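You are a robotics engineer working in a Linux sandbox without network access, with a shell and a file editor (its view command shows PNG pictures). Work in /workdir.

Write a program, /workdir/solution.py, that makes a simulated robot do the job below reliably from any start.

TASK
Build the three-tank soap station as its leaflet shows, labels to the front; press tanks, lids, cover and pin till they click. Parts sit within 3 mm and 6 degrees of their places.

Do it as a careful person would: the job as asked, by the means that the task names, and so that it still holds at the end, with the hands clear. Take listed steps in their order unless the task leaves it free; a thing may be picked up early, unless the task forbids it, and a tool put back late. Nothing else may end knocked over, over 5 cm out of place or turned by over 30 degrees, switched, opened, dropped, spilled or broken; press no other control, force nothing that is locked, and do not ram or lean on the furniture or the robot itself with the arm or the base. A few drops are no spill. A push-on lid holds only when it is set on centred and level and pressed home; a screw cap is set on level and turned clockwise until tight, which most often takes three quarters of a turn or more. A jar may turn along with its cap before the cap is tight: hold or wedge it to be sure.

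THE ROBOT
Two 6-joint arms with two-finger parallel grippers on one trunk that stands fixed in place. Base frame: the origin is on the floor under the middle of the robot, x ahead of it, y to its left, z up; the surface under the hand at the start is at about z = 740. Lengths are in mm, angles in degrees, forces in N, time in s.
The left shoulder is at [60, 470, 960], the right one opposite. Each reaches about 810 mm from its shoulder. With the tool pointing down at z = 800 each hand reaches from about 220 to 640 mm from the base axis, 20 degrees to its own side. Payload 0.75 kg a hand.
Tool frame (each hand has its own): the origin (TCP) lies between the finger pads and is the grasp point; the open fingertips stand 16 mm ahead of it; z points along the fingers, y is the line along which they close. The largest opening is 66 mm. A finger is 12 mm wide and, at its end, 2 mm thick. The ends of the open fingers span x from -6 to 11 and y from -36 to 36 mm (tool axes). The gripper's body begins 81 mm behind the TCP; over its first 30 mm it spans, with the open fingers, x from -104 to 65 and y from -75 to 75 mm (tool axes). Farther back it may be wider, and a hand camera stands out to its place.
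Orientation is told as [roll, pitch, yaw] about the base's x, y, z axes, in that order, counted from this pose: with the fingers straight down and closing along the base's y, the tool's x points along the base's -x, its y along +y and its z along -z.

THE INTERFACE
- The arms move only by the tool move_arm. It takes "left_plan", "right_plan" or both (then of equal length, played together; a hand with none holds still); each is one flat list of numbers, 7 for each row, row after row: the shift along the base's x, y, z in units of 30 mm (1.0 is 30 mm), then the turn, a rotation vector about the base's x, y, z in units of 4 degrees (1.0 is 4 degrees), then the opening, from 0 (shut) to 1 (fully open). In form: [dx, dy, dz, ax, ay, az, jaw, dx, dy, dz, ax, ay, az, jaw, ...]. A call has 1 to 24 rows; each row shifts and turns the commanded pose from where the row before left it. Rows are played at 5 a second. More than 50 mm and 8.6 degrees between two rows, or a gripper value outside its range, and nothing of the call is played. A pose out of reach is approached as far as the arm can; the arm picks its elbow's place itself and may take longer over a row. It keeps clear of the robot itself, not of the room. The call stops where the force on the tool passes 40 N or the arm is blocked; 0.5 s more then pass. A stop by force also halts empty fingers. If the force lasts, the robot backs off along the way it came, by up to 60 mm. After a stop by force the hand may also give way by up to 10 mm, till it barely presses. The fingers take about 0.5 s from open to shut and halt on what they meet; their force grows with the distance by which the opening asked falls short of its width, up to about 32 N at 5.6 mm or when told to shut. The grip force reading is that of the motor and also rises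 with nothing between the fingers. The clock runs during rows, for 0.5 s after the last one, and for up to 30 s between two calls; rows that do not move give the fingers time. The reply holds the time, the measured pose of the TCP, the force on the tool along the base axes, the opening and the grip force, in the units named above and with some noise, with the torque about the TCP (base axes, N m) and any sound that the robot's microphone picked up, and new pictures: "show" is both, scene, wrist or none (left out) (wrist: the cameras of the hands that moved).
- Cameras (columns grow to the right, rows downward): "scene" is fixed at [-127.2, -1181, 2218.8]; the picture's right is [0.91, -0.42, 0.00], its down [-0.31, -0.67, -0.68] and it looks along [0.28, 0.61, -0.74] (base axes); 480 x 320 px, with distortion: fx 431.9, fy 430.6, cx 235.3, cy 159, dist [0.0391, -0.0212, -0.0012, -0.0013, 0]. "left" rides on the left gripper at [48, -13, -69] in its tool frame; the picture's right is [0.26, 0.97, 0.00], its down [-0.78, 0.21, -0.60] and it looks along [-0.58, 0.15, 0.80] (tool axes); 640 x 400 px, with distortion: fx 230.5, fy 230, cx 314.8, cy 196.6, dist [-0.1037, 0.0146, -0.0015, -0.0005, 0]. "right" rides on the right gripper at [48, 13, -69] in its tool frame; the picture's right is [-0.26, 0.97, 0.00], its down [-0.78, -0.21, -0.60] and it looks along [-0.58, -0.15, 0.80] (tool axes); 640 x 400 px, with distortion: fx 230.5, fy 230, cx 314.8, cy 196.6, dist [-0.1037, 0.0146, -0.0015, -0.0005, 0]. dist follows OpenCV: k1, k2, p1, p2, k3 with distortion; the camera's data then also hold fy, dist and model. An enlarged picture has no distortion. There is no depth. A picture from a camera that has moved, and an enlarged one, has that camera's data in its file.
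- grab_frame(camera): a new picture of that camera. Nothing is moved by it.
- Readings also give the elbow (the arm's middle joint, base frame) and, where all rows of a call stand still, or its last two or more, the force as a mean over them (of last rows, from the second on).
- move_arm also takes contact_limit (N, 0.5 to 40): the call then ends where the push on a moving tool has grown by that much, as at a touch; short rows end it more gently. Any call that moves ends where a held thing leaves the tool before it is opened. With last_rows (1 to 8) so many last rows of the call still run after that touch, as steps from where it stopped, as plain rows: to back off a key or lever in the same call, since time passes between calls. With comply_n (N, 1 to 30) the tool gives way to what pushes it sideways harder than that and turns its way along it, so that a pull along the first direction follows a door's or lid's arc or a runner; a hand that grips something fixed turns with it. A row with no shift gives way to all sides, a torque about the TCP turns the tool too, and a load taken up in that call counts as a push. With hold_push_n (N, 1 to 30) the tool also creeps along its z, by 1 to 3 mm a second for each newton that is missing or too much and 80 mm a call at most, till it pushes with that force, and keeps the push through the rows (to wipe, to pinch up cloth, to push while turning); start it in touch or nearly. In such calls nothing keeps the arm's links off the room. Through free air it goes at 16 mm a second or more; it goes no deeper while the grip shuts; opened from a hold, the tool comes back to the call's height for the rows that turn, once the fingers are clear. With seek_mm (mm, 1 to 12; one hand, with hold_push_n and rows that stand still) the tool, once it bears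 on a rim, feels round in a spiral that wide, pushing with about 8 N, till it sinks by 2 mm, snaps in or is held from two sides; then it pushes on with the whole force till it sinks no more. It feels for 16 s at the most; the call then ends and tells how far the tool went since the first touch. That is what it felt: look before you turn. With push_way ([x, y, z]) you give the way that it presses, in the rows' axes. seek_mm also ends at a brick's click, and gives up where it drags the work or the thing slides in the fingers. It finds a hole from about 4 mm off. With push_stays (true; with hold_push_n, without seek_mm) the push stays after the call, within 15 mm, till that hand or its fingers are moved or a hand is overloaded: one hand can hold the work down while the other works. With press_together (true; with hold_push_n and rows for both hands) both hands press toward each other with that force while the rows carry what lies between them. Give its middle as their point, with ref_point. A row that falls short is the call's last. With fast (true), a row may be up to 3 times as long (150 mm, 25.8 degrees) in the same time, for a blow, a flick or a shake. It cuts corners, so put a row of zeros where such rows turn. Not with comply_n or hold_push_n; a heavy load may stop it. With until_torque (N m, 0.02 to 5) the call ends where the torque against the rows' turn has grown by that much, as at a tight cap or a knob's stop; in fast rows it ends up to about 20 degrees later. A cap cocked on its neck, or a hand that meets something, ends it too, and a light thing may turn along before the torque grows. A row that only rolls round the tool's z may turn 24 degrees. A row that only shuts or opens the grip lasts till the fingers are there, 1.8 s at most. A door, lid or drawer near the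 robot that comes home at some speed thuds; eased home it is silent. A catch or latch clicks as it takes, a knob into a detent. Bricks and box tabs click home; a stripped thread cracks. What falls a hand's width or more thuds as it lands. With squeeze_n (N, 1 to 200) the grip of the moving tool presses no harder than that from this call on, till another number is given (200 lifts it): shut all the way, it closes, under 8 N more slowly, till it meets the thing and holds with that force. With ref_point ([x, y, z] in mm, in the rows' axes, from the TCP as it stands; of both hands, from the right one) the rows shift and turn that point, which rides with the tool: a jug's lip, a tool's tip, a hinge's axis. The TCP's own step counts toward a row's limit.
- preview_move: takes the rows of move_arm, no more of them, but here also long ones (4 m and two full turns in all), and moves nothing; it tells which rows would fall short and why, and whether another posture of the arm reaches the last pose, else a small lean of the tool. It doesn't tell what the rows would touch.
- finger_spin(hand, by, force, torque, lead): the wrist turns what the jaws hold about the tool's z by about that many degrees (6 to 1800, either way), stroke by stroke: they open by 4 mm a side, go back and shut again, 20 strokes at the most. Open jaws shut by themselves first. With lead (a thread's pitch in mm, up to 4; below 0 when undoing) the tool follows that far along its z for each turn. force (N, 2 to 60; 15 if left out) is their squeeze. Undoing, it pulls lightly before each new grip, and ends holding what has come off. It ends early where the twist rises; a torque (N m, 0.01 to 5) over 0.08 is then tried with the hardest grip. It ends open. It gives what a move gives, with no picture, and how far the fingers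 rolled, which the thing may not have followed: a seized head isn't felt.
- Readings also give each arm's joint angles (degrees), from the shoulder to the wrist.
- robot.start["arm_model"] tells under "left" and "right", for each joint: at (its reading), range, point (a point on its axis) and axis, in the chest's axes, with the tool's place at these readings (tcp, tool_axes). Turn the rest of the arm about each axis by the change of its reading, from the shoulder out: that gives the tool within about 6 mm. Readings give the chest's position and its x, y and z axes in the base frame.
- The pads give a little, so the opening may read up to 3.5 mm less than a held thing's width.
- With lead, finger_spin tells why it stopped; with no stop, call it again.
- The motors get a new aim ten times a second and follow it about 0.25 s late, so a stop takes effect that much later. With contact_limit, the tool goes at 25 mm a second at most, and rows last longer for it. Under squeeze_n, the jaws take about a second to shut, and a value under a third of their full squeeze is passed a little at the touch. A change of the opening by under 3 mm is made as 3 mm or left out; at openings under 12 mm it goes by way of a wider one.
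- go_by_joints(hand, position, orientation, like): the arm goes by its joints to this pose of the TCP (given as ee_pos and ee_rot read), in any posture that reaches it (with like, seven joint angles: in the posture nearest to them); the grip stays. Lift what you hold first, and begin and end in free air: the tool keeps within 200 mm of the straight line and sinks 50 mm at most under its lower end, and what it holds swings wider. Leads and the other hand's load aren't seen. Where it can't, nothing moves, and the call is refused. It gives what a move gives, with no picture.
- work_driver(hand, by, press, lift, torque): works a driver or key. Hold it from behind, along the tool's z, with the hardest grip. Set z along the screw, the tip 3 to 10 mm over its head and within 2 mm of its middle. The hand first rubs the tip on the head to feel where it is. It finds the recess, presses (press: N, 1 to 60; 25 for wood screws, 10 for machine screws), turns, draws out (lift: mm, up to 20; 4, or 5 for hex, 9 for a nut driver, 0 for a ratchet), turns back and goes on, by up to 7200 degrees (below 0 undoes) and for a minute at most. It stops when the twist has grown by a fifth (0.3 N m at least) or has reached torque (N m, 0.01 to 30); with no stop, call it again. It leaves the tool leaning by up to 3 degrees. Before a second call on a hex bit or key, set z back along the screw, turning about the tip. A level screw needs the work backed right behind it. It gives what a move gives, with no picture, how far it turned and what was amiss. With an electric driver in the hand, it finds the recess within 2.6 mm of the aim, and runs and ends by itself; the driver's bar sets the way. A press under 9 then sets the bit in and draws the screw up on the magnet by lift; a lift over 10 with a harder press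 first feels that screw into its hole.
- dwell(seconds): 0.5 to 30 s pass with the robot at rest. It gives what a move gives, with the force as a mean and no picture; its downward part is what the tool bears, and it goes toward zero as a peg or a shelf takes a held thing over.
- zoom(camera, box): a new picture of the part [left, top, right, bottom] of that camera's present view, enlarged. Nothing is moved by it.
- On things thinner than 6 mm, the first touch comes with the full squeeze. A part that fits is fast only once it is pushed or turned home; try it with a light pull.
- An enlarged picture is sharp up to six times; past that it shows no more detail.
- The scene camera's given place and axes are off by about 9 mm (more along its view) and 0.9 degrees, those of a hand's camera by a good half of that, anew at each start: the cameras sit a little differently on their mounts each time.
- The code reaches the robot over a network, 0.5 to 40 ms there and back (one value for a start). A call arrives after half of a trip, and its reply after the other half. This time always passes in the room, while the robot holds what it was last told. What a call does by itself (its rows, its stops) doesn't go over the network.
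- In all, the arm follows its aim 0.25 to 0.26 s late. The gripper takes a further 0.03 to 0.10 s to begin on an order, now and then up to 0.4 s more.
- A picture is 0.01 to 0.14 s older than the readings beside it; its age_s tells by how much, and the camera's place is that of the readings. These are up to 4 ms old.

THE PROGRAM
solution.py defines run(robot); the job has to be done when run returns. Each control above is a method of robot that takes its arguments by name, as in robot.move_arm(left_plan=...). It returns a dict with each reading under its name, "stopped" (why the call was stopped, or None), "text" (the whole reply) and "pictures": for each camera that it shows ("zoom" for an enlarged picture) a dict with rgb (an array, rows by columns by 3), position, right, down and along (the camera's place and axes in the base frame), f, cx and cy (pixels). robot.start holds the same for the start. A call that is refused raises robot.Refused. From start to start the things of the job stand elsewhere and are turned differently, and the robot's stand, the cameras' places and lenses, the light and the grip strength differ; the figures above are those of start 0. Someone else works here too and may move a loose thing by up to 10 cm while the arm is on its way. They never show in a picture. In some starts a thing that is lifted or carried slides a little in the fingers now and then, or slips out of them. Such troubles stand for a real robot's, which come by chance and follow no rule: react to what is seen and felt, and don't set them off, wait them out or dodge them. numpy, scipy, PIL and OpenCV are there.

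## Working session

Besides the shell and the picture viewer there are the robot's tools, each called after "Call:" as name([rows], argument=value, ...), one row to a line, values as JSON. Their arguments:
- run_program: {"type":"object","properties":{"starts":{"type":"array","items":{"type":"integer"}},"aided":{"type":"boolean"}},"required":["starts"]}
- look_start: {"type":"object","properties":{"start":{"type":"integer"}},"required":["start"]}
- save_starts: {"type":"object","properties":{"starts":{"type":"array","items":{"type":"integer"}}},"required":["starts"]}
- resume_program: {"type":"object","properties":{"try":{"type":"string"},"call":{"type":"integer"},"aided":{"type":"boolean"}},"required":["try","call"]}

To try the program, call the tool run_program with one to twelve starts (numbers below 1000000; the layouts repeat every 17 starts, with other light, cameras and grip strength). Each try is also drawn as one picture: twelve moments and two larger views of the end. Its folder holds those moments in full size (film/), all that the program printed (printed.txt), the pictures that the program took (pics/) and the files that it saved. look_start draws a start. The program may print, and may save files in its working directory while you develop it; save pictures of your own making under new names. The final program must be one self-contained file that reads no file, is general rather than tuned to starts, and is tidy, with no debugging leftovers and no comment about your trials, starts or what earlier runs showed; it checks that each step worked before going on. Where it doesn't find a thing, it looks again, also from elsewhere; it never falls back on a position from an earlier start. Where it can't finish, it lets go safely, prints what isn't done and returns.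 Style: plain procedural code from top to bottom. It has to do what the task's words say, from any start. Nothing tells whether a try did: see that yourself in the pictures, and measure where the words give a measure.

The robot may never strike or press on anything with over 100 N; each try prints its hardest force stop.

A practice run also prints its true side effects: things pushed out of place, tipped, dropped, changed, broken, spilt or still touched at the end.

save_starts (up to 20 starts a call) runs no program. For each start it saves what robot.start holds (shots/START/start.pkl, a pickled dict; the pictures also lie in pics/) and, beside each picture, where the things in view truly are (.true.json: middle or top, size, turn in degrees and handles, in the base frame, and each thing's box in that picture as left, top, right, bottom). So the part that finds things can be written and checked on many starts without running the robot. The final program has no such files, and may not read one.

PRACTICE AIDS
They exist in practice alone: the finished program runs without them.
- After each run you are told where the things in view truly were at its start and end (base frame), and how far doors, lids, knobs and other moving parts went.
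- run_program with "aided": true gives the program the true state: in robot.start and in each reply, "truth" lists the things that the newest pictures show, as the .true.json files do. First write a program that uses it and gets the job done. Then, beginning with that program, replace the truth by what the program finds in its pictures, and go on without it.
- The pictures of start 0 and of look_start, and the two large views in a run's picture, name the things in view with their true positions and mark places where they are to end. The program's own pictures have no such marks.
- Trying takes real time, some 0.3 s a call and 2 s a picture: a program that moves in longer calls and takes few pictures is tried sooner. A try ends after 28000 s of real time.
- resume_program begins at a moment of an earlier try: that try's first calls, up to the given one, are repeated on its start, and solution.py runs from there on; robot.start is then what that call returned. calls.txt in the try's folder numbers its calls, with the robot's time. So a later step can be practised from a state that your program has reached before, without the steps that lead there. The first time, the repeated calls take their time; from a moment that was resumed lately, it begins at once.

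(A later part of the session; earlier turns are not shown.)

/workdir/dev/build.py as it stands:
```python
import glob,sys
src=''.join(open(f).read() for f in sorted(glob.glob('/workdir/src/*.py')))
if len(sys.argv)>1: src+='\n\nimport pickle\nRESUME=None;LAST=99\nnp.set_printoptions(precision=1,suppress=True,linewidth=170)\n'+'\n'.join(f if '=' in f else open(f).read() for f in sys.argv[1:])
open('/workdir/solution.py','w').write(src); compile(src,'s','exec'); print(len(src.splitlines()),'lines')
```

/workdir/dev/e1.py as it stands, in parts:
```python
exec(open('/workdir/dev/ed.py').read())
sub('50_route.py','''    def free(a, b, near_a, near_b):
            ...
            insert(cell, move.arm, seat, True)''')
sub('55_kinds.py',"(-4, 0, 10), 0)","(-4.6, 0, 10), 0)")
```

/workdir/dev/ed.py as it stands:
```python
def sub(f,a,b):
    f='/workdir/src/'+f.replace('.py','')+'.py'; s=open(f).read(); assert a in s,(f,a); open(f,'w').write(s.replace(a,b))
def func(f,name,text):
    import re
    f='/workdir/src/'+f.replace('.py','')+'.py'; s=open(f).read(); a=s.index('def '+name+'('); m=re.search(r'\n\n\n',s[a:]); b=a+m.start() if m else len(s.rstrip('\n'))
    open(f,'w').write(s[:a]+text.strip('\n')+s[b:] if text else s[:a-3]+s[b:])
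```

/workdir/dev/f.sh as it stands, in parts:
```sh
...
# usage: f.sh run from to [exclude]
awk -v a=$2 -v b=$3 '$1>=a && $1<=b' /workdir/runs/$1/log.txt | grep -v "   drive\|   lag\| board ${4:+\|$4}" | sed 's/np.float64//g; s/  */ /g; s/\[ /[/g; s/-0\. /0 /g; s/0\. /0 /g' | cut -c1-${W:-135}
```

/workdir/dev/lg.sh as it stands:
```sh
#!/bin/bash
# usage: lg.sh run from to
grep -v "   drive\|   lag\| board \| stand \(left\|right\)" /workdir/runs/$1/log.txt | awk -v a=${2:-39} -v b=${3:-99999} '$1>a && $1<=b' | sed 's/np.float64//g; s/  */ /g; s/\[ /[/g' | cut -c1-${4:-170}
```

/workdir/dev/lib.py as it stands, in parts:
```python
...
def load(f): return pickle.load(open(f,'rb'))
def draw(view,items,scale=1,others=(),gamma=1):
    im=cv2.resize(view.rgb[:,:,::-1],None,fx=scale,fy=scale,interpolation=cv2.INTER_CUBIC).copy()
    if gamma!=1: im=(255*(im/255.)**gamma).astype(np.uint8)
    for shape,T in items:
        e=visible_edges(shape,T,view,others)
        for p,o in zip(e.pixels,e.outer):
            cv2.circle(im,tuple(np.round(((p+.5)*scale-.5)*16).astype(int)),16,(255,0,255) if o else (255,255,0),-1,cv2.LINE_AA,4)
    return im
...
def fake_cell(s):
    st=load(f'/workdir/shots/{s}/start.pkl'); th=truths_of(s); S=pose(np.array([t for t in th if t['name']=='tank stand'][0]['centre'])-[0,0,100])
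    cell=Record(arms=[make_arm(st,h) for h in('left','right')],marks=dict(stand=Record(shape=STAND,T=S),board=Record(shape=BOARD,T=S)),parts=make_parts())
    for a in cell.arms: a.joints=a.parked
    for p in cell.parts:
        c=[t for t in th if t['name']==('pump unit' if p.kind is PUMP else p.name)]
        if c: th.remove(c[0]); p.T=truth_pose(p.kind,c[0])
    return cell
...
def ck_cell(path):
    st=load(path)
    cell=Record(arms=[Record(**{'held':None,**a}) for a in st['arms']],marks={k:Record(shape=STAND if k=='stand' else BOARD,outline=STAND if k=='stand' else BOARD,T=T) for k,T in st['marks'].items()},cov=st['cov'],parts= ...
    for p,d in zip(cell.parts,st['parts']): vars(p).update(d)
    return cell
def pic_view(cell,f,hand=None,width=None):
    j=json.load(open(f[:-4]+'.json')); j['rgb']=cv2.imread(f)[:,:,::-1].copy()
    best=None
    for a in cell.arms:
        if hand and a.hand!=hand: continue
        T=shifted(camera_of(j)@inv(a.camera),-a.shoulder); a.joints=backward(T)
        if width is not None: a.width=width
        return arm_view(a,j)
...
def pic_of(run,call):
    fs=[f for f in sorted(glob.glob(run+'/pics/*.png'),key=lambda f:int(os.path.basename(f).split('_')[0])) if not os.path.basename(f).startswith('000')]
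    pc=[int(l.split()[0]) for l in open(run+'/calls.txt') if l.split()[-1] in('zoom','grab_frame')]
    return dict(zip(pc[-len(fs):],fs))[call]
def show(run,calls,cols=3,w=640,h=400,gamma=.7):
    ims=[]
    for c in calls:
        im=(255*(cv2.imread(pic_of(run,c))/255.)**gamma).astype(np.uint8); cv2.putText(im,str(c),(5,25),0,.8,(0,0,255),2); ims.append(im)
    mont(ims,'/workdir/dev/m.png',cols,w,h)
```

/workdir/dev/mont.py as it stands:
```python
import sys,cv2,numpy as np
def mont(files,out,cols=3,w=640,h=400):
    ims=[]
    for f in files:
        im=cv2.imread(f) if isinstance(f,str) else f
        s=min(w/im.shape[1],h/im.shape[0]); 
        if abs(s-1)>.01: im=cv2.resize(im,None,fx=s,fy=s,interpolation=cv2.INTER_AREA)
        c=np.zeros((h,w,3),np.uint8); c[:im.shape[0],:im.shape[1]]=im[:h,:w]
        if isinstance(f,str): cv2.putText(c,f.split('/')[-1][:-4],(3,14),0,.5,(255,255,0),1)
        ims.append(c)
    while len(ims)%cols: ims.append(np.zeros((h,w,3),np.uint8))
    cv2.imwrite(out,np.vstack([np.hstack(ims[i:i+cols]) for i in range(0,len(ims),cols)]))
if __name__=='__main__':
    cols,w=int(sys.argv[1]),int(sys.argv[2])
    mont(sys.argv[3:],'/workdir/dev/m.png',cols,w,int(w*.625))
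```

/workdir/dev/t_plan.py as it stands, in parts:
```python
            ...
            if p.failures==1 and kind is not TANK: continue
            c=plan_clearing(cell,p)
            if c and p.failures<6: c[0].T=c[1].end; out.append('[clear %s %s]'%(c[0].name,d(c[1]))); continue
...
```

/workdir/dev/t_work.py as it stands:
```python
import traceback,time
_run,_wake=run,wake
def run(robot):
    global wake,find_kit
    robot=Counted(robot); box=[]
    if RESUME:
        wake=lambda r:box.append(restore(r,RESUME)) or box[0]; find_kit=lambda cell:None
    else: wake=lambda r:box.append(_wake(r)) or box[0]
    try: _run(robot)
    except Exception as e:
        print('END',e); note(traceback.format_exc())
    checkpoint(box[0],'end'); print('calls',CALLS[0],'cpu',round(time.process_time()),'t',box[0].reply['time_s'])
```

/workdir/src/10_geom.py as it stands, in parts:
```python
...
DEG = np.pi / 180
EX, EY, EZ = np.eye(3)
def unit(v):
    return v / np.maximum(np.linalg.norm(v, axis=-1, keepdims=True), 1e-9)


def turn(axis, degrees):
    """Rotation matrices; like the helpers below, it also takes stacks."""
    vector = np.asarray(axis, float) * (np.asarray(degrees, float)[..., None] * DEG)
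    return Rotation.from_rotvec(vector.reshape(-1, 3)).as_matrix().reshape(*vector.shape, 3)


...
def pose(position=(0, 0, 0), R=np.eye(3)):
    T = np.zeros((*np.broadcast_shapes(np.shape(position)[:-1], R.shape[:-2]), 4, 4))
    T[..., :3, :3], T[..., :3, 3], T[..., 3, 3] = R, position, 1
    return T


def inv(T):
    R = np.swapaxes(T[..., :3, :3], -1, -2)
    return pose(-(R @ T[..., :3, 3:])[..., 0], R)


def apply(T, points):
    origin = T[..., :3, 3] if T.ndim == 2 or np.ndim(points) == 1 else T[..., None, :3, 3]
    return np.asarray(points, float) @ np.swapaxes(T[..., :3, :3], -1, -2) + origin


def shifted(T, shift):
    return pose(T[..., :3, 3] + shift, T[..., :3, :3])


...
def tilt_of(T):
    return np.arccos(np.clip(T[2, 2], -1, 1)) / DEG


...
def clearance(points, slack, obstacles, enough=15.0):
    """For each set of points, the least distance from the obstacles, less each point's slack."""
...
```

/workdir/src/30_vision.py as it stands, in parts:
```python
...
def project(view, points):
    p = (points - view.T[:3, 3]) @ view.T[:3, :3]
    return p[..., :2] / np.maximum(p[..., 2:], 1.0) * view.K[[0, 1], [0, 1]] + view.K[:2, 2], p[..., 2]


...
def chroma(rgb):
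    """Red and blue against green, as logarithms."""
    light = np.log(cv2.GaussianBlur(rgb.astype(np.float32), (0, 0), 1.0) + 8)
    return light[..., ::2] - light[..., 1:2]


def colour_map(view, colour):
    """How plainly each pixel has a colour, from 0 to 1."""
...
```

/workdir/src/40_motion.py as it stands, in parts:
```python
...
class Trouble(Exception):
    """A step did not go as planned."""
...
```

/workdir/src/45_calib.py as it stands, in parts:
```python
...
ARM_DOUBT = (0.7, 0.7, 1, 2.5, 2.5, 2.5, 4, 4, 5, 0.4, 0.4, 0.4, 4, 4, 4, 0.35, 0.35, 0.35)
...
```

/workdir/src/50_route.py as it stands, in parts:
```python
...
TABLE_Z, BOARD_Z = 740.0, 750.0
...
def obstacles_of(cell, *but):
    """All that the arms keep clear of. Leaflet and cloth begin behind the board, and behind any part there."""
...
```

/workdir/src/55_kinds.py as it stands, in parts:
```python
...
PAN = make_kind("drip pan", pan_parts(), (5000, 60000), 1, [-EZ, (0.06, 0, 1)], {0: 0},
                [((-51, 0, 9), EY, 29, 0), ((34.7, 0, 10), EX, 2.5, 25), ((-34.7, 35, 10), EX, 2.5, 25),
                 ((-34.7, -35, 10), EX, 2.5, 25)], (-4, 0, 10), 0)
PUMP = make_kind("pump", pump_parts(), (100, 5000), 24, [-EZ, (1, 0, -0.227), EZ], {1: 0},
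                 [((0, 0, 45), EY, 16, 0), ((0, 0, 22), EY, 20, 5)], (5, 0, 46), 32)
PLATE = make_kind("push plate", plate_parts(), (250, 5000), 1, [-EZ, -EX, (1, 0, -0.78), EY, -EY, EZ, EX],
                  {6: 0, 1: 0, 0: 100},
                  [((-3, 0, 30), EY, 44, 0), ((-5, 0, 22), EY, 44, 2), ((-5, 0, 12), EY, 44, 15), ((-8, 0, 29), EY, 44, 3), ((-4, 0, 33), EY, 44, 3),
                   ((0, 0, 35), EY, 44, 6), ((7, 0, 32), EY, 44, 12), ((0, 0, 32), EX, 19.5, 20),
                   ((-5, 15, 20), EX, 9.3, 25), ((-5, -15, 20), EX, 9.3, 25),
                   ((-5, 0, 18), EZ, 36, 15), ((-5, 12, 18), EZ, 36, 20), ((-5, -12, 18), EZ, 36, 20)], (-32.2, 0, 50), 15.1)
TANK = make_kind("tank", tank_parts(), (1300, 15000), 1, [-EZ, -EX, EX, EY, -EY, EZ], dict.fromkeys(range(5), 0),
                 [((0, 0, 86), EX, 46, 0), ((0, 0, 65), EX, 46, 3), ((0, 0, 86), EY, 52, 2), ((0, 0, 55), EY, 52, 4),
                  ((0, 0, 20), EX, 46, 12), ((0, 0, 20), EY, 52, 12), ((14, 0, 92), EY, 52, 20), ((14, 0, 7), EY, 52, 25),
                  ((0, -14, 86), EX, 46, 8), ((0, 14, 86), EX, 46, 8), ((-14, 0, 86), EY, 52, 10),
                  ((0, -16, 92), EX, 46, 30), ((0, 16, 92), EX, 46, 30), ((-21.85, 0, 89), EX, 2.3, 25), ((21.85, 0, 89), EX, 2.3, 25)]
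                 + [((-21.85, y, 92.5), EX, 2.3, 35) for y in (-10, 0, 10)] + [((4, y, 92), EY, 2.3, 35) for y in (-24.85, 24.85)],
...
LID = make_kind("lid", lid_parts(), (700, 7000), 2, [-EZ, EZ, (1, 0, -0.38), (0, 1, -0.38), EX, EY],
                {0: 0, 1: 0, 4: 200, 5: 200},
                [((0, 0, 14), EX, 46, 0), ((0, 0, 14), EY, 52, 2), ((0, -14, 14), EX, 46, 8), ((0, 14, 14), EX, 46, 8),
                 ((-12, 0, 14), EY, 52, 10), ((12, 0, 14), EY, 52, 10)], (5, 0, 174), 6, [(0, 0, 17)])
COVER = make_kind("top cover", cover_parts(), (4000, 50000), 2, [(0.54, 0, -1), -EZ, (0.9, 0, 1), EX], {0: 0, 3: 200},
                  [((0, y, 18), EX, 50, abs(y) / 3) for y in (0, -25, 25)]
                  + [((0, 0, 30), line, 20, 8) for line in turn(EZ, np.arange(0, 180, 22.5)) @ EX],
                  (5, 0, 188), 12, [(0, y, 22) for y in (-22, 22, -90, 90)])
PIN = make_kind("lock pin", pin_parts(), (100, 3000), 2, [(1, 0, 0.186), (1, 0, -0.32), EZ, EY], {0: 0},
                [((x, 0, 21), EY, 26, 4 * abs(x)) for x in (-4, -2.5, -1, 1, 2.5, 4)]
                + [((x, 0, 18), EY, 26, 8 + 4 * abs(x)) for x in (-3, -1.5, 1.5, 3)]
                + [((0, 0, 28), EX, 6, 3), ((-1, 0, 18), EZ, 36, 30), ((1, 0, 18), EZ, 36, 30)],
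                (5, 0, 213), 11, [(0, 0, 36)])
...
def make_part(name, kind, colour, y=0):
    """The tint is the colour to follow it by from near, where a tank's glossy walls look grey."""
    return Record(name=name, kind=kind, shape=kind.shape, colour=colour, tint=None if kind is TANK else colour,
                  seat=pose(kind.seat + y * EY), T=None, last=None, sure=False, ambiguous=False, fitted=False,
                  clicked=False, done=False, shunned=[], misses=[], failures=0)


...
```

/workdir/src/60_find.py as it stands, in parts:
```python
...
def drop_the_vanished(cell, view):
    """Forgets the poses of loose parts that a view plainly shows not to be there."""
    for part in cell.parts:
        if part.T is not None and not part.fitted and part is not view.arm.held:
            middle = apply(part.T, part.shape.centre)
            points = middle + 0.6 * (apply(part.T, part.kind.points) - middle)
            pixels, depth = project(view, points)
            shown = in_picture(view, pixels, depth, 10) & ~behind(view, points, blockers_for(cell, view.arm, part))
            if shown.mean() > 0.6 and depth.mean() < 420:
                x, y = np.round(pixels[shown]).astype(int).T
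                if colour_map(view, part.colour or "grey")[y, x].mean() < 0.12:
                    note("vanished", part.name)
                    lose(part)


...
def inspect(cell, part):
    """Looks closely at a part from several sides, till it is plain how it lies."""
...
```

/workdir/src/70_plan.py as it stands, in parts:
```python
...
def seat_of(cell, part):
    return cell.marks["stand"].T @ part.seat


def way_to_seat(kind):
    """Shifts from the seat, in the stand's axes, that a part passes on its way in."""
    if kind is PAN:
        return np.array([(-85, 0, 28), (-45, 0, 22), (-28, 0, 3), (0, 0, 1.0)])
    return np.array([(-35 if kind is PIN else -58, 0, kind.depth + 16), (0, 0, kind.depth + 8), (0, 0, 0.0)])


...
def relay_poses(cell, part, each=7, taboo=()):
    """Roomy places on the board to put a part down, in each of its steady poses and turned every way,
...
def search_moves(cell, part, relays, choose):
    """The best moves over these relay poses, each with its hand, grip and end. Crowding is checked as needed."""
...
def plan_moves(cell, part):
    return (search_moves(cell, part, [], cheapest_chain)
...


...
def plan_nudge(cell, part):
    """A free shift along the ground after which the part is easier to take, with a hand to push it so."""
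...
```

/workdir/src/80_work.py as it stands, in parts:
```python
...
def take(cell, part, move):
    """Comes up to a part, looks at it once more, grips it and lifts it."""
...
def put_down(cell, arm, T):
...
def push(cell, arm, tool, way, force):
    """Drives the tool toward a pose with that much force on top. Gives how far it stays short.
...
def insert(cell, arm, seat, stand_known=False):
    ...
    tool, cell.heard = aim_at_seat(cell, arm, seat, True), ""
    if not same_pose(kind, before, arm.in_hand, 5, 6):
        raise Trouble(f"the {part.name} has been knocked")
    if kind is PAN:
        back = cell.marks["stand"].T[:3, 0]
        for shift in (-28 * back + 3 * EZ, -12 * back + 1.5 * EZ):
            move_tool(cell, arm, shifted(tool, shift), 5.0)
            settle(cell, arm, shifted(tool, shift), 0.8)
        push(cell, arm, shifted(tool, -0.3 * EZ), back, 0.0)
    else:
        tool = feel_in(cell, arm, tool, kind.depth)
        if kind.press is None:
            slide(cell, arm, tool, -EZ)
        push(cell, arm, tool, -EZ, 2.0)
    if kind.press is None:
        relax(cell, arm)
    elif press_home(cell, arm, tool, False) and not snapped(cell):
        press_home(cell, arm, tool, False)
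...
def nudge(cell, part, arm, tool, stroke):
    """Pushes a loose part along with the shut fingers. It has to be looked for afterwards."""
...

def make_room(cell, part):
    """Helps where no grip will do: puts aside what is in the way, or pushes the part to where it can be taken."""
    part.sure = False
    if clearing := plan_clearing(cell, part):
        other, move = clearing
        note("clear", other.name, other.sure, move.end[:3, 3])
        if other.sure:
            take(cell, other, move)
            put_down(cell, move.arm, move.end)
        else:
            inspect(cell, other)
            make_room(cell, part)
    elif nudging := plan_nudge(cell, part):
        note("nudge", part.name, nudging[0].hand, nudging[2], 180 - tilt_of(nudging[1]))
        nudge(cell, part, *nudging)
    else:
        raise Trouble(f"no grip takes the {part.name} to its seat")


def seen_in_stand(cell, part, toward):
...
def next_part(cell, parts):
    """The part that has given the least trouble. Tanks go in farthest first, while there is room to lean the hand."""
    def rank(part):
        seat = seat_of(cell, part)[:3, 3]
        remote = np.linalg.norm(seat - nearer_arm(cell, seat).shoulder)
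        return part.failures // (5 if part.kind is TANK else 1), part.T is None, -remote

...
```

View /workdir/dev/m.png

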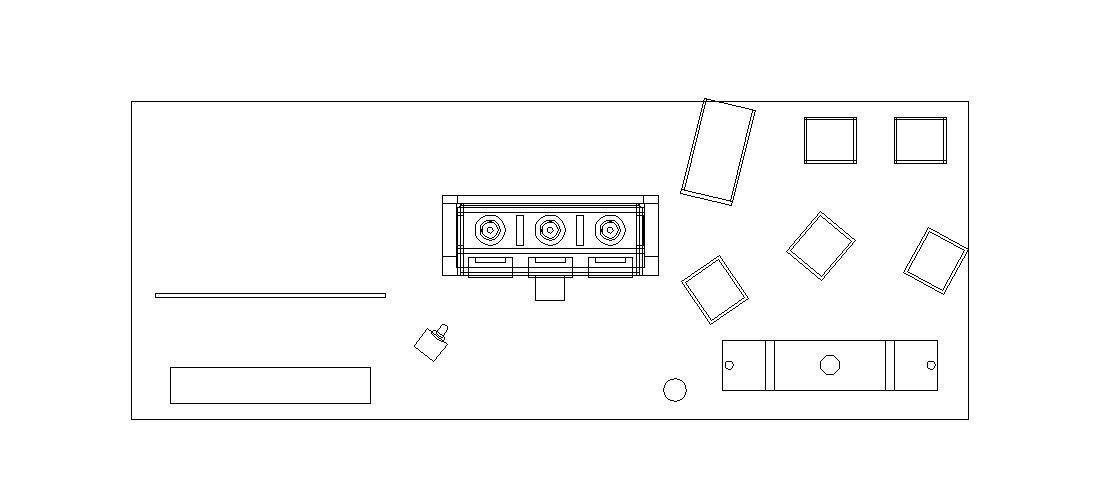

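```bash
cd /workdir; export OMP_NUM_THREADS=1 OPENBLAS_NUM_THREADS=1; cat > /tmp/e.py <<'E'
exec(open('/workdir/dev/ed.py').read())
func('70_plan','plan_clearing','''def loose_near(cell, part, places):
    """The other loose parts, the nearest to any of the places first."""
    loose = [other for other in cell.parts if other is not part and other.T is not None and not other.fitted]
    return sorted(loose, key=lambda other: np.linalg.norm(apply(other.T, other.shape.centre) - places[:, None], axis=-1).min())


def plan_removal(cell, other, places, margin):
    """A move that puts a part down that far from the places."""
    taboo = [(place, other.shape.radius + margin) for place in places]
    moves = search_moves(cell, other, relay_poses(cell, other, 7, taboo), cheapest_way_out)
    return moves and (other, moves[0])


def plan_clearing(cell, part):
    """A loose part that keeps this one from being taken or seated, and a move that puts it out of the way."""
    front = shifted(seat_of(cell, part), way_to_seat(part.kind)[0])
    ends, rest = apply(np.array([part.T, front]), part.shape.centre), list(cell.parts)
    for other in loose_near(cell, part, ends)[:7]:
        rest = [one for one in rest if one is not other]
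        if moves := plan_moves(Record(**{**vars(cell), "parts": rest}), part):
            stops = [*ends, *(apply(move.end, part.shape.centre) for move in moves)]
            if removal := plan_removal(cell, other, stops, part.shape.radius + 25):
                return removal
            rest.append(other)
    return None


def plan_thinning(cell, part):
    """A move that takes a near neighbour well away from the part, to leave room for a push."""
    middle = apply(part.T, part.shape.centre)[None]
    for other in loose_near(cell, part, middle)[:3]:
        near = np.linalg.norm(apply(other.T, other.shape.centre) - middle) < other.shape.radius + part.shape.radius + 60
        if near and (removal := plan_removal(cell, other, middle, part.shape.radius + 90)):
            return removal
    return None
''')
func('80_work','make_room','''def make_room(cell, part):
    """Helps where no grip will do: puts aside what is in the way, or pushes the part to where it can be taken."""
    part.sure, clearing = False, plan_clearing(cell, part)
    if clearing is None and (nudging := plan_nudge(cell, part)):
        note("nudge", part.name, nudging[0].hand, nudging[2], 180 - tilt_of(nudging[1]))
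        nudge(cell, part, *nudging)
    elif clearing := clearing or (part.blocked and plan_thinning(cell, part)):
        other, move = clearing
        note("clear", other.name, other.sure, move.end[:3, 3])
        if other.sure:
            take(cell, other, move)
            put_down(cell, move.arm, move.end)
        else:
            inspect(cell, other)
            make_room(cell, part)
    else:
        part.blocked += 1
        raise Trouble(f"no grip takes the {part.name} to its seat")
''')
sub('55_kinds','misses=[], failures=0)','misses=[], failures=0, blocked=0)')
sub('80_work','return part.failures // (5 if part.kind is TANK else 1), part.T is None, -remote','return part.blocked + part.failures // (5 if part.kind is TANK else 1), part.T is None, -remote')
E
python3 /tmp/e.py; cat > dev/t_mc.py <<'E'
exec(open('/workdir/dev/lib.py').read())
def note(*a): pass
def d(m):
    T=m.end@m.grip; return '%s%d/%d'%(m.arm.hand[0].upper(),m.width,np.arccos(np.clip(-T[2,2],-1,1))/DEG+.5)
def scatter(cell,p,rng):
    for _ in range(200):
        a=rng.uniform(0,360); sh=turn(EZ,a)@EX*rng.uniform(40,100); c=apply(p.T,p.shape.centre)
        T=pose(c+sh)@pose(R=turn(EZ,rng.uniform(-45,45)))@pose(-c)@p.T
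        T=shifted(T,EZ*(BOARD_Z-apply(T,p.shape.corners)[:,2].min()))
        if p.kind is PUMP and tilt_of(p.T)<30: return False
        x,y,_=apply(inv(cell.marks['board'].T)@T,p.shape.centre)
        if -184+10<x<133-10 and abs(y)<408 and clearance(apply(shifted(T,3*EZ),p.kind.points)[None],0.,obstacles_of(cell,p))[0]>2.5: p.T=T; return True
def work(cell,kind,out):
    while todo:=[p for p in cell.parts if p.kind is kind and not p.done and p.T is not None]:
        p=next_part(cell,todo); m=plan_moves(cell,p)
        if m is None and p.failures<9:
            p.failures+=1
            if p.failures<2 and kind is not TANK and len(todo)>1: continue
            c=plan_clearing(cell,p); n=None if c else plan_nudge(cell,p)
            if n: p.T=shifted(p.T,n[2]-4*unit(n[2])); out.append('[nudge %s]'%p.name); continue
            if c:=c or (p.blocked and plan_thinning(cell,p)): c[0].T=c[1].end; out.append('[clear %s for %s]'%(c[0].name,p.name)); continue
            p.blocked+=1; p.failures+=1+3*(p.blocked>2); out.append('[blocked %s]'%p.name); continue
        if m is None: out.append('NONE '+p.name+str(apply(p.T,p.shape.centre).round())); pickle.dump([(q.T,q.done) for q in cell.parts],open('/tmp/mc_%d.pkl'%seed,'wb'))
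        elif len(m)>3: out.append(p.name+':'+'>'.join(map(d,m)))
        p.T=seat_of(cell,p); p.done=p.fitted=True
if __name__=='__main__':
  for seed in map(int,sys.argv[1:]):
    s=seed%17; rng=np.random.default_rng(seed); cell=fake_cell(s); out=[]; t0=time.time()
    for a in cell.arms: a.error[:12]=rng.normal(size=12)*np.array(ARM_DOUBT[:12])*.8
    if seed>16:
        for p in cell.parts:
            if p.T is not None and rng.random()<.35: scatter(cell,p,rng)
    for kind in (PAN,PUMP,PLATE,TANK,LID,COVER,PIN): work(cell,kind,out)
    print(seed,s,' '.join(out),'%.0fs'%(time.time()-t0),flush=True)
E
grep -h "vanished" runs/02[456]*/log.txt | tr '\n' ';'; (timeout 560 python3 dev/t_mc.py 3 $(seq 17 2 60) > /tmp/a.txt &  timeout 560 python3 dev/t_mc.py $(seq 18 2 60) > /tmp/b.txt; wait); cat /tmp/a.txt /tmp/b.txt
```

```text
556 vanished lotion lid;686 vanished lotion lid;496 vanished orange push plate;557 vanished lotion lid;615 vanished lotion lid;71 vanished gel lid;377 vanished blue push plate;502 vanished lotion lid;328 vanished green push plate;470 vanished lotion lid;532 vanished lotion lid;3 3 [blocked lotion tank] [nudge lotion tank] 107s
17 0  23s
19 2  19s
21 4 [clear gel lid for drip pan] [nudge green push plate] 39s
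23 6 [clear gel lid for drip pan] 19s
25 8  19s
27 10 [clear green push plate for drip pan] 13s
29 12 [clear green push plate for drip pan] 19s
31 14  15s
33 16  22s
35 1  18s
37 3  34s
39 5  24s
41 7  12s
43 9  23s
45 11  27s
47 13  18s
49 15 [clear lock pin for drip pan] 17s
51 0  29s
53 2  25s
18 1  22s
20 3 [blocked lotion tank] [nudge lotion tank] 99s
22 5  19s
24 7  13s
26 9 [blocked lotion tank] [clear lock pin for lotion tank] [blocked lotion tank] [blocked lotion tank] NONE lotion tank[ 658. -168.  773.] 85s
28 11 [clear gel lid for drip pan] 31s
30 13  17s
32 15 [clear lock pin for drip pan] [clear green push plate for drip pan] 29s
34 0 [nudge lock pin] 54s
36 2  23s
38 4 [clear gel lid for drip pan] [nudge green push plate] 40s
40 6 [clear gel lid for drip pan] 20s
42 8 [clear gel lid for drip pan] 19s
44 10  14s
46 12 [clear green push plate for drip pan] 21s
48 14  25s
50 16  14s
```

```bash
cd /workdir; for r in runs/02[56]_start*; do echo "== $r"; grep -B3 "seat drip pan" $r/log.txt | grep "push\|seat drip" | sed 's/np.float64//g; s/  */ /g; s/-0\. /0 /g; s/0\. /0 /g' | cut -c1-110;  grep " push 0.0" $r/log.txt | sed 's/  */ /g' | cut -c1-100; done; for r in runs/026_start{17,19,22}; do grep -B4 -A8 "vanished lotion lid" $r/log.txt | grep -v "drive\|lag" | cut -c1-120; done
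```

```text
== runs/025_start16
151 seat drip pan 0.48 2208 523 [ 0.8 -0.2 -1.1 0.3 0.1 0.5] [-1. 0.4 0.8]
987 seat drip pan 0.44 1143 224 [0 -1.5 -1. -0.5 -0.1 -1. ] [-0.3 -0.1 0.2]
142 push 0.0 [-0.8 0.4 -0.5 -0.1 0.1 -0.1] [-4.5 9.8 1.9] 29.0
== runs/025_start3
100 seat drip pan 0.49 2208 541 [ 0.7 0.9 -1.1 0.2 0.1 0.4] [-0.8 0.3 0.6]
1403 seat drip pan 0.45 1348 279 [-0.1 -0.2 -0.5 -0.6 -0.2 -0.6] [-0.2 0 0.1]
91 push 0.0 [-0.5 -0.4 -0.2 0. -0.2 -0.3] [-7. 9.7 0.3] 29.1
== runs/025_start4
124 seat drip pan 0.54 2190 655 [-0.1 -1.2 -0.5 -0.5 0.3 -0.6] [0 0 0.]
1122 seat drip pan 0.48 1186 289 [ 0.1 -1.1 -0.6 -0.6 -0.3 -0.8] [-0.2 0 0.2]
115 push 0.0 [-0.8 -0.5 -0. 0. -0.2 0.2] [-4.6 -4.2 0.7] 29.1
== runs/025_start6
164 seat drip pan 0.45 2076 439 [ 0.3 -0.2 -0.5 -0.6 0.3 -1.2] [-0.4 -0.1 0.3]
1034 seat drip pan 0.41 1210 209 [ 0.3 -0.2 -0.9 -0.6 -0.2 -0.9] [-0.6 -0.1 0.5]
155 push 0.0 [-0.7 -0.3 -1.5 -0.5 0.4 0.3] [-4.7 -4.9 0.7] 29.1
== runs/026_start17
97 seat drip pan 0.51 2079 571 [ 0.7 0.2 -1.1 0.3 0.1 0.3] [-0.9 0.3 0.6]
939 seat drip pan 0.43 1227 232 [-0.2 -0.9 -0.8 -0.6 -0.1 -0.8] [-0.2 0 0.1]
88 push 0.0 [-0.2 0.3 -0.7 0.1 0.1 -0.2] [-5.6 10.3 1.3] 29.1
== runs/026_start19
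125 seat drip pan 0.55 2215 693 [ 0.3 -0.3 -2.4 -0.1 -0.3 -0.1] [-1.2 -0.3 1. ]
1010 seat drip pan 0.4 1188 187 [ 2.7 -0.4 -2.6 0 -0.3 0.1] [-2.8 -0.6 2.1]
115 push 0.0 [ 0.8 0.2 -0.5 -0. -0. -0. ] [-4.8 -5.7 -0.3] 29.1
== runs/026_start22
101 seat drip pan 0.53 2268 648 [-0.8 0.1 -1. 0.3 -0.1 0.4] [0 0 0.]
1030 seat drip pan 0.41 1203 209 [ 0.9 0.5 -2.7 -0.1 -0.6 -0.1] [-1.9 -0.4 1.5]
92 push 0.0 [ 0.9 0.3 -1.5 0.3 -0. -0.1] [-5.6 9.6 1. ] 29.2
== runs/026_start24
130 seat drip pan 0.44 2242 439 [-1. -0.3 -0.5 -0.5 0.4 -0.1] [ 0.4 0.1 -0.3]
120 push 0.0 [ 0.2 -0.2 0.1 0.2 -0.1 -0.4] [-5.7 -7. 0.4] 28.9
== runs/026_start25
97 seat drip pan 0.44 2265 457 [-0.6 -0.8 -1.3 0.2 0.1 0.1] [-0.4 0.1 0.3]
896 seat drip pan 0.48 1222 293 [ 0.6 -0.1 -2.8 0.1 -0.7 -0.1] [-1.6 -0.4 1.3]
88 push 0.0 [ 0.6 1.2 -2. 0.2 -0.1 0.1] [-5.6 7.7 2.3] 28.9
== runs/026_start26
132 seat drip pan 0.39 2086 307 [-0.4 -0.6 -0.4 -0.5 0.6 -0.7] [ 0.1 0 -0.1]
122 push 0.0 [-0. -0.1 -2.6 -0.2 0.3 -0. ] [-7. -7.3 1.1] 29.0
502 stand right 0.55 309 [ 0.   0.2  0.6  0.  -0.  -0. ] [0.7 0.6 0.6 0.1 0.1 0.1]
502 board right 0.87 61 [ 0.1 -0.   0.  -0.  -0.   0. ] [0.7 0.6 0.5 0.1 0.1 0.1]
502 vanished lotion lid
502 TROUBLE something has been moved
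502 CHECKPOINT gel tank
507 stand right 0.0 0 [0. 0. 0. 0. 0. 0.] [0.9 0.9 1.  0.1 0.1 0.1]
507 board right 0.55 223 [-1.7 -1.1 -1.4 -0.1  0.1 -0.1] [0.9 0.8 1.1 0.1 0.1 0.1]
```

```bash
cd /workdir; export OMP_NUM_THREADS=1 OPENBLAS_NUM_THREADS=1; cat > dev/t_x.py <<'E'
exec(open('/workdir/dev/lib.py').read())
for R in sorted(glob.glob('runs/02[456]_*')):
    v=[l.split() for l in open(R+'/log.txt') if 'vanished' in l]
    for w in v:
        c=int(w[0]); name=' '.join(w[2:]); cks=sorted(glob.glob(R+'/ck_*.pkl')); n=[int(k[-8:-4]) for k in cks]
        a=[k for k,m in zip(cks,n) if m<c][-1]; b=[k for k,m in zip(cks,n) if m>c][0]
        P=[[p for p in load(k)['parts'] if p['name']==name][0] for k in (a,b)]
        print(R,c,name,[None if p['T'] is None else p['T'][:3,3].round() for p in P],P[1]['done'])
E
python3 dev/t_x.py
```

```text
runs/024_start1 556 lotion lid [array([ 472., -418.,  749.]), array([ 472., -418.,  748.])] False
runs/024_start1 686 lotion lid [array([ 472., -418.,  748.]), array([ 471., -418.,  748.])] False
runs/024_start4 496 orange push plate [array([344., -21., 759.]), array([370., -81., 760.])] False
runs/025_start16 557 lotion lid [array([ 484., -427.,  749.]), array([ 482., -427.,  749.])] False
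runs/025_start4 615 lotion lid [array([ 465., -501.,  749.]), array([ 464., -501.,  749.])] False
runs/025_start6 71 gel lid [array([ 306., -111.,  750.]), array([ 337., -168.,  750.])] False
runs/026_start17 377 blue push plate [array([415., 226., 750.]), array([ 415., -103.,  800.])] True
runs/026_start19 502 lotion lid [array([ 523., -427.,  749.]), array([ 523., -426.,  749.])] False
runs/026_start22 328 green push plate [array([477., 159., 749.]), array([503., 212., 758.])] False
runs/026_start25 470 lotion lid [array([ 409., -392.,  749.]), array([ 409., -392.,  749.])] False
runs/026_start25 532 lotion lid [array([ 409., -392.,  749.]), array([ 409., -392.,  749.])] False
```

```bash
cd /workdir; export OMP_NUM_THREADS=1 OPENBLAS_NUM_THREADS=1; cat > dev/t_x.py <<'E'
exec(open('/workdir/dev/lib.py').read())
ims=[]
for R,c in (('026_start19',502),('026_start25',470),('025_start4',615)):
    R='runs/'+R; cks=sorted(glob.glob(R+'/ck_*.pkl')); k=[k for k in cks if int(k[-8:-4])<c][-1]
    cell=ck_cell(k); p=[p for p in cell.parts if p.name=='lotion lid'][0]; v=pic_view(cell,pic_of(R,c),'right',56)
    px,_=project(v,apply(p.T,p.shape.centre)); x,y=px.astype(int); print(v.rgb[y,x],chroma(v.rgb)[y,x]-v.cast,[colour_map(v,k)[y,x] for k in('orange','amber','red')])
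    ims.append(draw(v,[(p.kind.sketch,p.T)]))
mont(ims,'dev/m.png',3,640,400)
E
python3 dev/t_x.py
```

```text
[203 147 113] [ 0.28 -0.14] [np.float32(0.0), np.float32(0.764726), np.float32(0.0903328)]
[181 130  92] [ 0.38 -0.28] [np.float32(0.0), np.float32(1.0), np.float32(0.0)]
[250 189 144] [ 0.28 -0.18] [np.float32(0.0), np.float32(1.0), np.float32(0.0)]
```

View /workdir/dev/m.png

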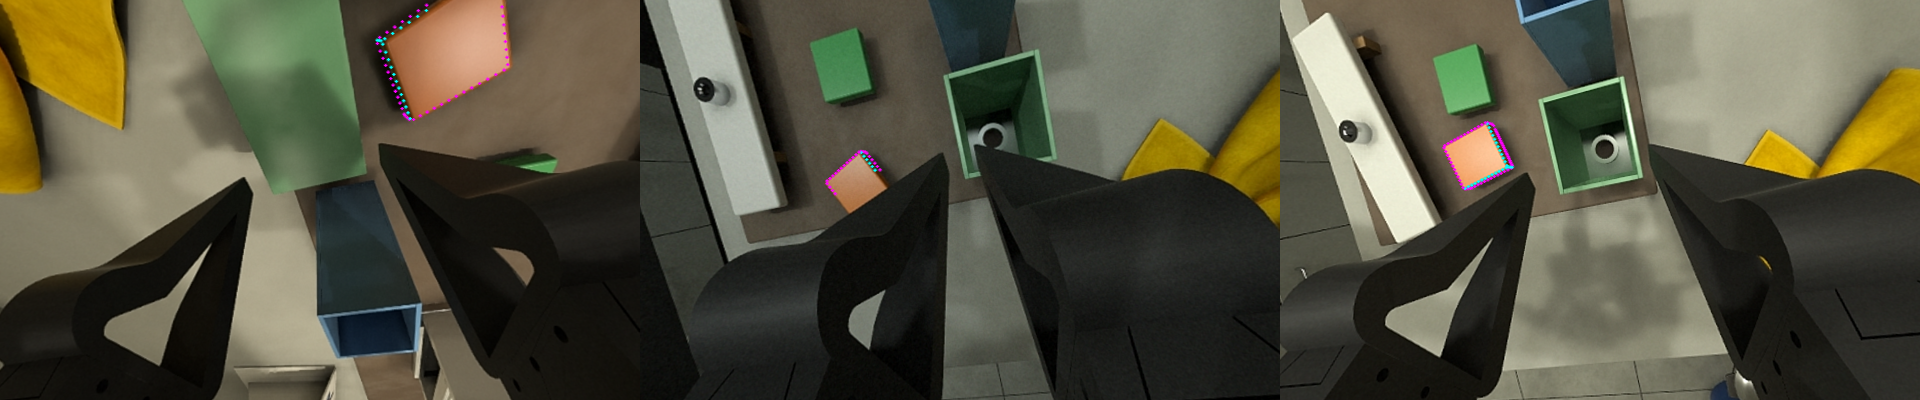

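```bash
cd /workdir; export OMP_NUM_THREADS=1 OPENBLAS_NUM_THREADS=1; cat > /tmp/e.py <<'E'
exec(open('/workdir/dev/ed.py').read())
sub('60_find','''if colour_map(view, part.colour or "grey")[y, x].mean() < 0.12:''','''if colour_map(view, (part.colour or "grey").replace("orange", "amber"))[y, x].mean() < 0.12:''')
sub('80_work','''        push(cell, arm, shifted(tool, -0.3 * EZ), back, 0.0)
''','''        push(cell, arm, shifted(tool, 1.5 * back - 0.3 * EZ), back, 0.0)
''')
E
python3 /tmp/e.py; python3 dev/build.py dev/dbg.py dev/t_work.py "RESUME='/workdir/runs/026_start24/ck_0464.pkl'"
```

```text
2490 lines
```

Call:
resume_program(try="026_start24", call=464, aided=true)

```text
start 24: the program ran to its end; ended at 1578 s after 573 calls; force stops 0; side effects: none; picture: runs/027_start24/film.png
truly, at the start (base frame, mm): drip pan middle [516.0, 358.0, 758.0], turned -83.0 degrees; pump unit middle [384.0, 296.0, 776.0], turned -19.0 degrees; green push plate middle [461.0, 121.0, 769.0], turned 24.0 degrees; pump unit middle [384.0, 244.0, 776.0], turned -117.0 degrees; orange push plate middle [433.0, 310.0, 772.0], turned -90.0 degrees; pump unit middle [512.0, 185.0, 776.0], turned 21.0 degrees; blue push plate middle [627.0, 215.0, 768.0], turned -64.0 degrees; soap tank middle [590.0, -420.0, 799.0], turned -90.0 degrees; soap lid middle [524.0, -344.0, 758.0], turned 173.0 degrees; lotion tank middle [577.0, -246.0, 773.0], turned 20.0 degrees; lotion lid middle [449.0, -332.0, 758.0], turned -70.0 degrees; gel tank middle [590.0, -330.0, 799.0], turned -90.0 degrees; gel lid middle [385.0, -102.0, 758.0], turned 168.0 degrees; top cover middle [365.0, -330.0, 772.0], turned -90.0 degrees; lock pin middle [413.0, -219.0, 756.0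], turned 89.0 degrees; tank stand middle [495.0, -50.0, 850.0], turned -90.0 degrees
truly, at the end (base frame, mm): drip pan middle [477.0, -49.0, 768.0], turned -90.0 degrees; pump unit middle [500.0, -110.0, 822.0], turned -139.0 degrees; green push plate middle [463.0, 11.0, 818.0], turned -90.0 degrees; pump unit middle [499.0, 10.0, 822.0], turned -146.0 degrees; orange push plate middle [463.0, -49.0, 818.0], turned -90.0 degrees; pump unit middle [500.0, -49.0, 822.0], turned 106.0 degrees; blue push plate middle [463.0, -109.0, 818.0], turned -90.0 degrees; soap tank middle [500.0, 10.0, 881.0], turned -88.0 degrees; soap lid middle [500.0, 10.0, 933.0], turned -88.0 degrees; lotion tank middle [500.0, -50.0, 881.0], turned -89.0 degrees; lotion lid middle [500.0, -50.0, 933.0], turned -90.0 degrees; gel tank middle [500.0, -110.0, 881.0], turned -90.0 degrees; gel lid middle [500.0, -110.0, 933.0], turned -90.0 degrees; top cover middle [500.0, -50.0, 956.0], turned 90.0 degrees; lock pin middle [500.0, -50.0, 981.0], turned 91.0 degrees
The soap station is built.
calls 1037 cpu 97 t 1578.2
```

```bash
cd /workdir; dev/lg.sh 027_start24 464 760 150 | grep -v "truth\|push\|at grip\|width\|above" | head -60; ls runs/026_start26 | grep ck_ | tr '\n' ' '; python3 dev/build.py dev/dbg.py dev/t_work.py "RESUME='/workdir/runs/026_start26/ck_0527.pkl'"
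```

```text
471 inspect soap tank 2 0.45 442 532 453 0
471 plan soap tank [('right', (46.0), 140, 0)]
476 take soap tank 0.58 553 [-0.1 1.1 0.9 -0.4 0.1 -0.1]
483 load soap tank 0.58 324 [-0.3 -0.2 -0.2 0.1 -0.9 0.1] 0.62 [1.6 0.7 -0.8 -0.6 0.3 0. ] 
488 load soap tank 0.6 609 [-0.5 -0.4 -0.2 0.2 -1.2 -0. ] 0.6 [-0.6 -0.5 -0.2 0.4 -1.3 0.2] 
491 load soap tank 0.68 592 [1.4 0.4 -0.7 -0.3 0.1 0.2] 0.68 [1.4 0.6 -0.7 -0.5 0. -0. ] 
500 HEARD ['heard: snap'] None
510 seat soap tank 0.57 1616 539 [0.4 0.5 -0.3 0.2 0. 2.6] [-0.5 -0.1 0.4]
510 CHECKPOINT lotion tank
518 inspect lotion tank 2 0.54 396 396 393 89
522 inspect lotion tank 3 0.59 652 652 650 90
525 inspect lotion tank 4 0.62 896 896 896 90
528 inspect lotion tank 5 0.63 919 919 912 90
532 inspect lotion tank 6 0.66 1130 1130 1129 90
532 plan lotion tank [('right', (52.0), 180, 90), ('right', (52.0), 120, 0), ('right', (46.0), 150, 0)]
537 take lotion tank 0.83 332 [0.3 -0.7 -0. -0.2 -0.1 -0.1]
546 load lotion tank 0.76 332 [-0.6 0.6 -1.2 0.1 -0.3 0.5] 0.76 [-0.6 0.6 -1.2 0.2 -0.3 0.5] 
552 load lotion tank 0.81 313 [-0.5 0.5 -1.1 0. -0.4 0.3] 0.81 [-0.5 0.6 -1.2 -0.2 -0.4 0.3] 
558 put [-1.5 -1.2 0.1 -0.4 0.4 -0. ]
569 inspect lotion tank 2 0.56 416 416 402 90
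572 inspect lotion tank 3 0.55 668 668 642 90
575 inspect lotion tank 4 0.57 891 891 865 90
579 inspect lotion tank 5 0.57 1167 1167 1125 90
582 inspect lotion tank 6 0.59 1428 1428 1313 90
582 plan lotion tank [('right', (52.0), 120, 0), ('right', (46.0), 150, 0)]
587 take lotion tank 0.78 557 [0.4 -0.2 0.8 -0.1 -0.3 0.1]
595 load lotion tank 0.71 599 [-0.5 -1.1 -0.2 0.4 0.2 0.6] 0.7 [-0.5 -1.2 -0.2 0.5 0.3 0.7] 
600 load lotion tank 0.7 599 [-0.2 -1. 0.3 0.2 0.5 0.6] 0.7 [-0.2 -1.2 0.3 0.2 0.6 0.7] 
603 put [-0.1 1.6 0.1 0.2 -0.1 0. ]
607 plan lotion tank [('right', (46.0), 150, 0)]
614 take lotion tank 0.67 420 [-0.6 2.3 -0.4 0.1 0. 0.3]
623 load lotion tank 0.68 420 [0.7 0.6 -0. -0.3 0. -0.1] 0.67 [0.8 0.7 -0.1 -0.3 0. -0.1] 
629 load lotion tank 0.71 840 [0.9 0.5 0.1 -0.4 0.1 -0.1] 0.71 [0.9 0.6 0.1 -0.4 0.1 -0.1] 
632 load lotion tank 0.73 840 [0.9 0.7 0.1 -0.4 0.1 -0.1] 0.73 [0.9 0.7 0.1 -0.4 0.1 -0.1] 
642 HEARD ['heard: snap'] None
651 seat lotion tank 0.56 1552 493 [1.7 1.9 -1.5 0.1 -0.1 4. ] [-1.9 -0.4 1.5]
651 CHECKPOINT gel tank
657 inspect gel tank 2 0.45 438 528 440 0
657 plan gel tank [('right', (46.0), 170, 0)]
662 take gel tank 0.65 520 [-1.6 -2.4 -0.9 -1.1 -0. 0.1]
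672 load gel tank 0.65 549 [1.5 1.3 -0.4 -0.8 1.1 -0.1] 0.52 [-12.6 1.5 0.4 -0.7 -6.6 0.2] 
676 load gel tank 0.61 1098 [1.4 1.3 -0.1 -0.9 1.1 0.1] 0.61 [1.4 1.4 -0.1 -0.9 1.1 0.1] 
679 load gel tank 0.56 1098 [1.4 1.2 -0.4 -0.8 1.1 -0. ] 0.52 [-11.6 1.2 -3.2 -0.9 -6.5 0.3] 
689 HEARD ['heard: snap'] None
698 seat gel tank 0.58 1618 553 [-0.3 0.4 0.7 0.1 -0.5 0.6] [0.7 0.2 -0.5]
698 CHECKPOINT soap lid
705 inspect soap lid 2 0.42 109 109 41 0
705 plan soap lid [('right', (46.0), 140, 0)]
711 take soap lid 0.49 208 [1.3 -0. 0.1 0. -0.3 0.3]
718 load soap lid 0.46 206 [-0.7 -0. 0.3 0.2 0.6 0.2] 0.46 [-0.8 -0.1 0.6 0.6 0.6 0.3] 
723 load soap lid 0.47 414 [-0.7 -0.1 0.4 0.2 0.7 0.2] 0.47 [-0.9 -0.1 0.6 0.4 0.7 0.3] 
726 load soap lid 0.39 413 [-0.5 -0.1 0.5 0.3 0.5 0.2] 0.38 [-0.6 -0.1 0.6 0.5 0.4 0.3] 
755 seat soap lid 0.44 438 112 [-0.5 -0. 1.2 0.8 -0.5 1.9] [0.9 0.2 -0.7]
ck_0056.pkl ck_0132.pkl ck_0185.pkl ck_0235.pkl ck_0307.pkl ck_0382.pkl ck_0458.pkl ck_0527.pkl ck_0606.pkl ck_0612.pkl ck_0662.pkl ck_0668.pkl ck_0675.pkl ck_0682.pkl ck_0689.pkl ck_0700.pkl 2490 lines
```

Call:
resume_program(try="026_start26", call=527, aided=true)

```text
start 26: the program ran to its end; ended at 1645 s after 567 calls; force stops 0; side effects: none; picture: runs/028_start26/film.png
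truly, at the start (base frame, mm): drip pan middle [609.0, 240.0, 758.0], turned -90.0 degrees; pump unit middle [450.0, 291.0, 776.0], turned 49.0 degrees; green push plate middle [475.0, 101.0, 768.0], turned -15.0 degrees; pump unit middle [395.0, 230.0, 778.0], turned -90.0 degrees; orange push plate middle [515.0, 318.0, 768.0], turned 52.0 degrees; pump unit middle [383.0, 352.0, 776.0], turned -44.0 degrees; blue push plate middle [524.0, 168.0, 768.0], turned 16.0 degrees; soap tank middle [640.0, -420.0, 799.0], turned -90.0 degrees; soap lid middle [525.0, -330.0, 758.0], turned -90.0 degrees; lotion tank middle [624.0, -195.0, 773.0], turned -3.0 degrees; lotion lid middle [559.0, -412.0, 758.0], turned -170.0 degrees; gel tank middle [640.0, -330.0, 799.0], turned -90.0 degrees; gel lid middle [356.0, -343.0, 758.0], turned -101.0 degrees; top cover middle [445.0, -416.0, 768.0], turned -87.0 degrees; lock pin middle [562.0, -181.0, 756.0], turned 172.0 degrees; tank stand middle [545.0, -50.0, 850.0], turned -90.0 degrees
truly, at the end (base frame, mm): drip pan middle [528.0, -50.0, 768.0], turned -90.0 degrees; pump unit middle [550.0, -110.0, 822.0], turned 162.0 degrees; green push plate middle [513.0, 10.0, 818.0], turned -90.0 degrees; pump unit middle [550.0, 10.0, 822.0], turned -131.0 degrees; orange push plate middle [513.0, -50.0, 818.0], turned -90.0 degrees; pump unit middle [550.0, -50.0, 822.0], turned 50.0 degrees; blue push plate middle [513.0, -111.0, 818.0], turned -90.0 degrees; soap tank middle [550.0, 10.0, 881.0], turned -88.0 degrees; soap lid middle [550.0, 10.0, 933.0], turned -89.0 degrees; lotion tank middle [550.0, -50.0, 881.0], turned -90.0 degrees; lotion lid middle [550.0, -50.0, 933.0], turned 90.0 degrees; gel tank middle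 [549.0, -110.0, 881.0], turned -90.0 degrees; gel lid middle [549.0, -110.0, 933.0], turned 90.0 degrees; top cover middle [550.0, -50.0, 956.0], turned -90.0 degrees; lock pin middle [550.0, -50.0, 981.0], turned 91.0 degrees
The soap station is built.
calls 1094 cpu 92 t 1645.2
```

```bash
cd /workdir; export OMP_NUM_THREADS=1 OPENBLAS_NUM_THREADS=1; head -3 runs/027_start24/calls.txt; ls runs/027_start24/pics | head -5; dev/lg.sh 028_start26 527 1100 150 | grep "plan\|inspect.*tank\|TROUBLE\|clear\|nudge\|seat .*tank\|SLID"; python3 -c "
exec(open('dev/lib.py').read())
R='runs/027_start24'
show(R,[522,525,528,532,579,582],3,640,400,.8)
"
```

```text
1 2.0 s go_by_joints
2 4.3 s go_by_joints
3 7.7 s move_arm
1009_right.json
1009_right.png
1028_right.json
1028_right.png
1029_zoom.json
534 inspect soap tank 2 0.39 335 425 353 0
534 plan soap tank [('right', (2.3), 130, 0)]
570 seat soap tank 0.51 1566 419 [1.6 2. -1.2 0.5 0.1 3.5] [-1.6 -0.4 1.2]
578 inspect lotion tank 2 0.55 382 382 368 90
582 inspect lotion tank 3 0.55 645 645 615 90
585 inspect lotion tank 4 0.56 759 759 718 90
588 inspect lotion tank 5 0.53 897 897 837 90
588 plan lotion tank [('right', (52.0), 110, 0), ('right', (46.0), 140, 0)]
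616 plan lotion tank [('right', (46.0), 140, 0)]
656 seat lotion tank 0.57 1542 515 [2.2 2.3 -1.6 0.1 -0.3 3.8] [-2.1 -0.5 1.6]
662 inspect gel tank 2 0.38 330 420 333 0
662 plan gel tank [('right', (2.3), 155, 0)]
705 seat gel tank 0.54 1604 484 [-0.5 1.3 -0.8 0.4 0.4 2.3] [-0.4 -0.1 0.3]
712 plan soap lid [('right', (46.0), 130, 0)]
775 plan lotion lid [('right', (46.0), 170, 0), ('right', (46.0), 140, 0)]
802 plan lotion lid [('right', (46.0), 140, 0)]
869 plan gel lid [('right', (46.0), 150, 0)]
936 plan top cover [('right', (20.0), 140, 0)]
1004 plan lock pin [('right', (26.0), 151, 101), ('right', (26.0), 90, 0)]
1034 plan lock pin [('right', (26.0), 90, 0)]
```

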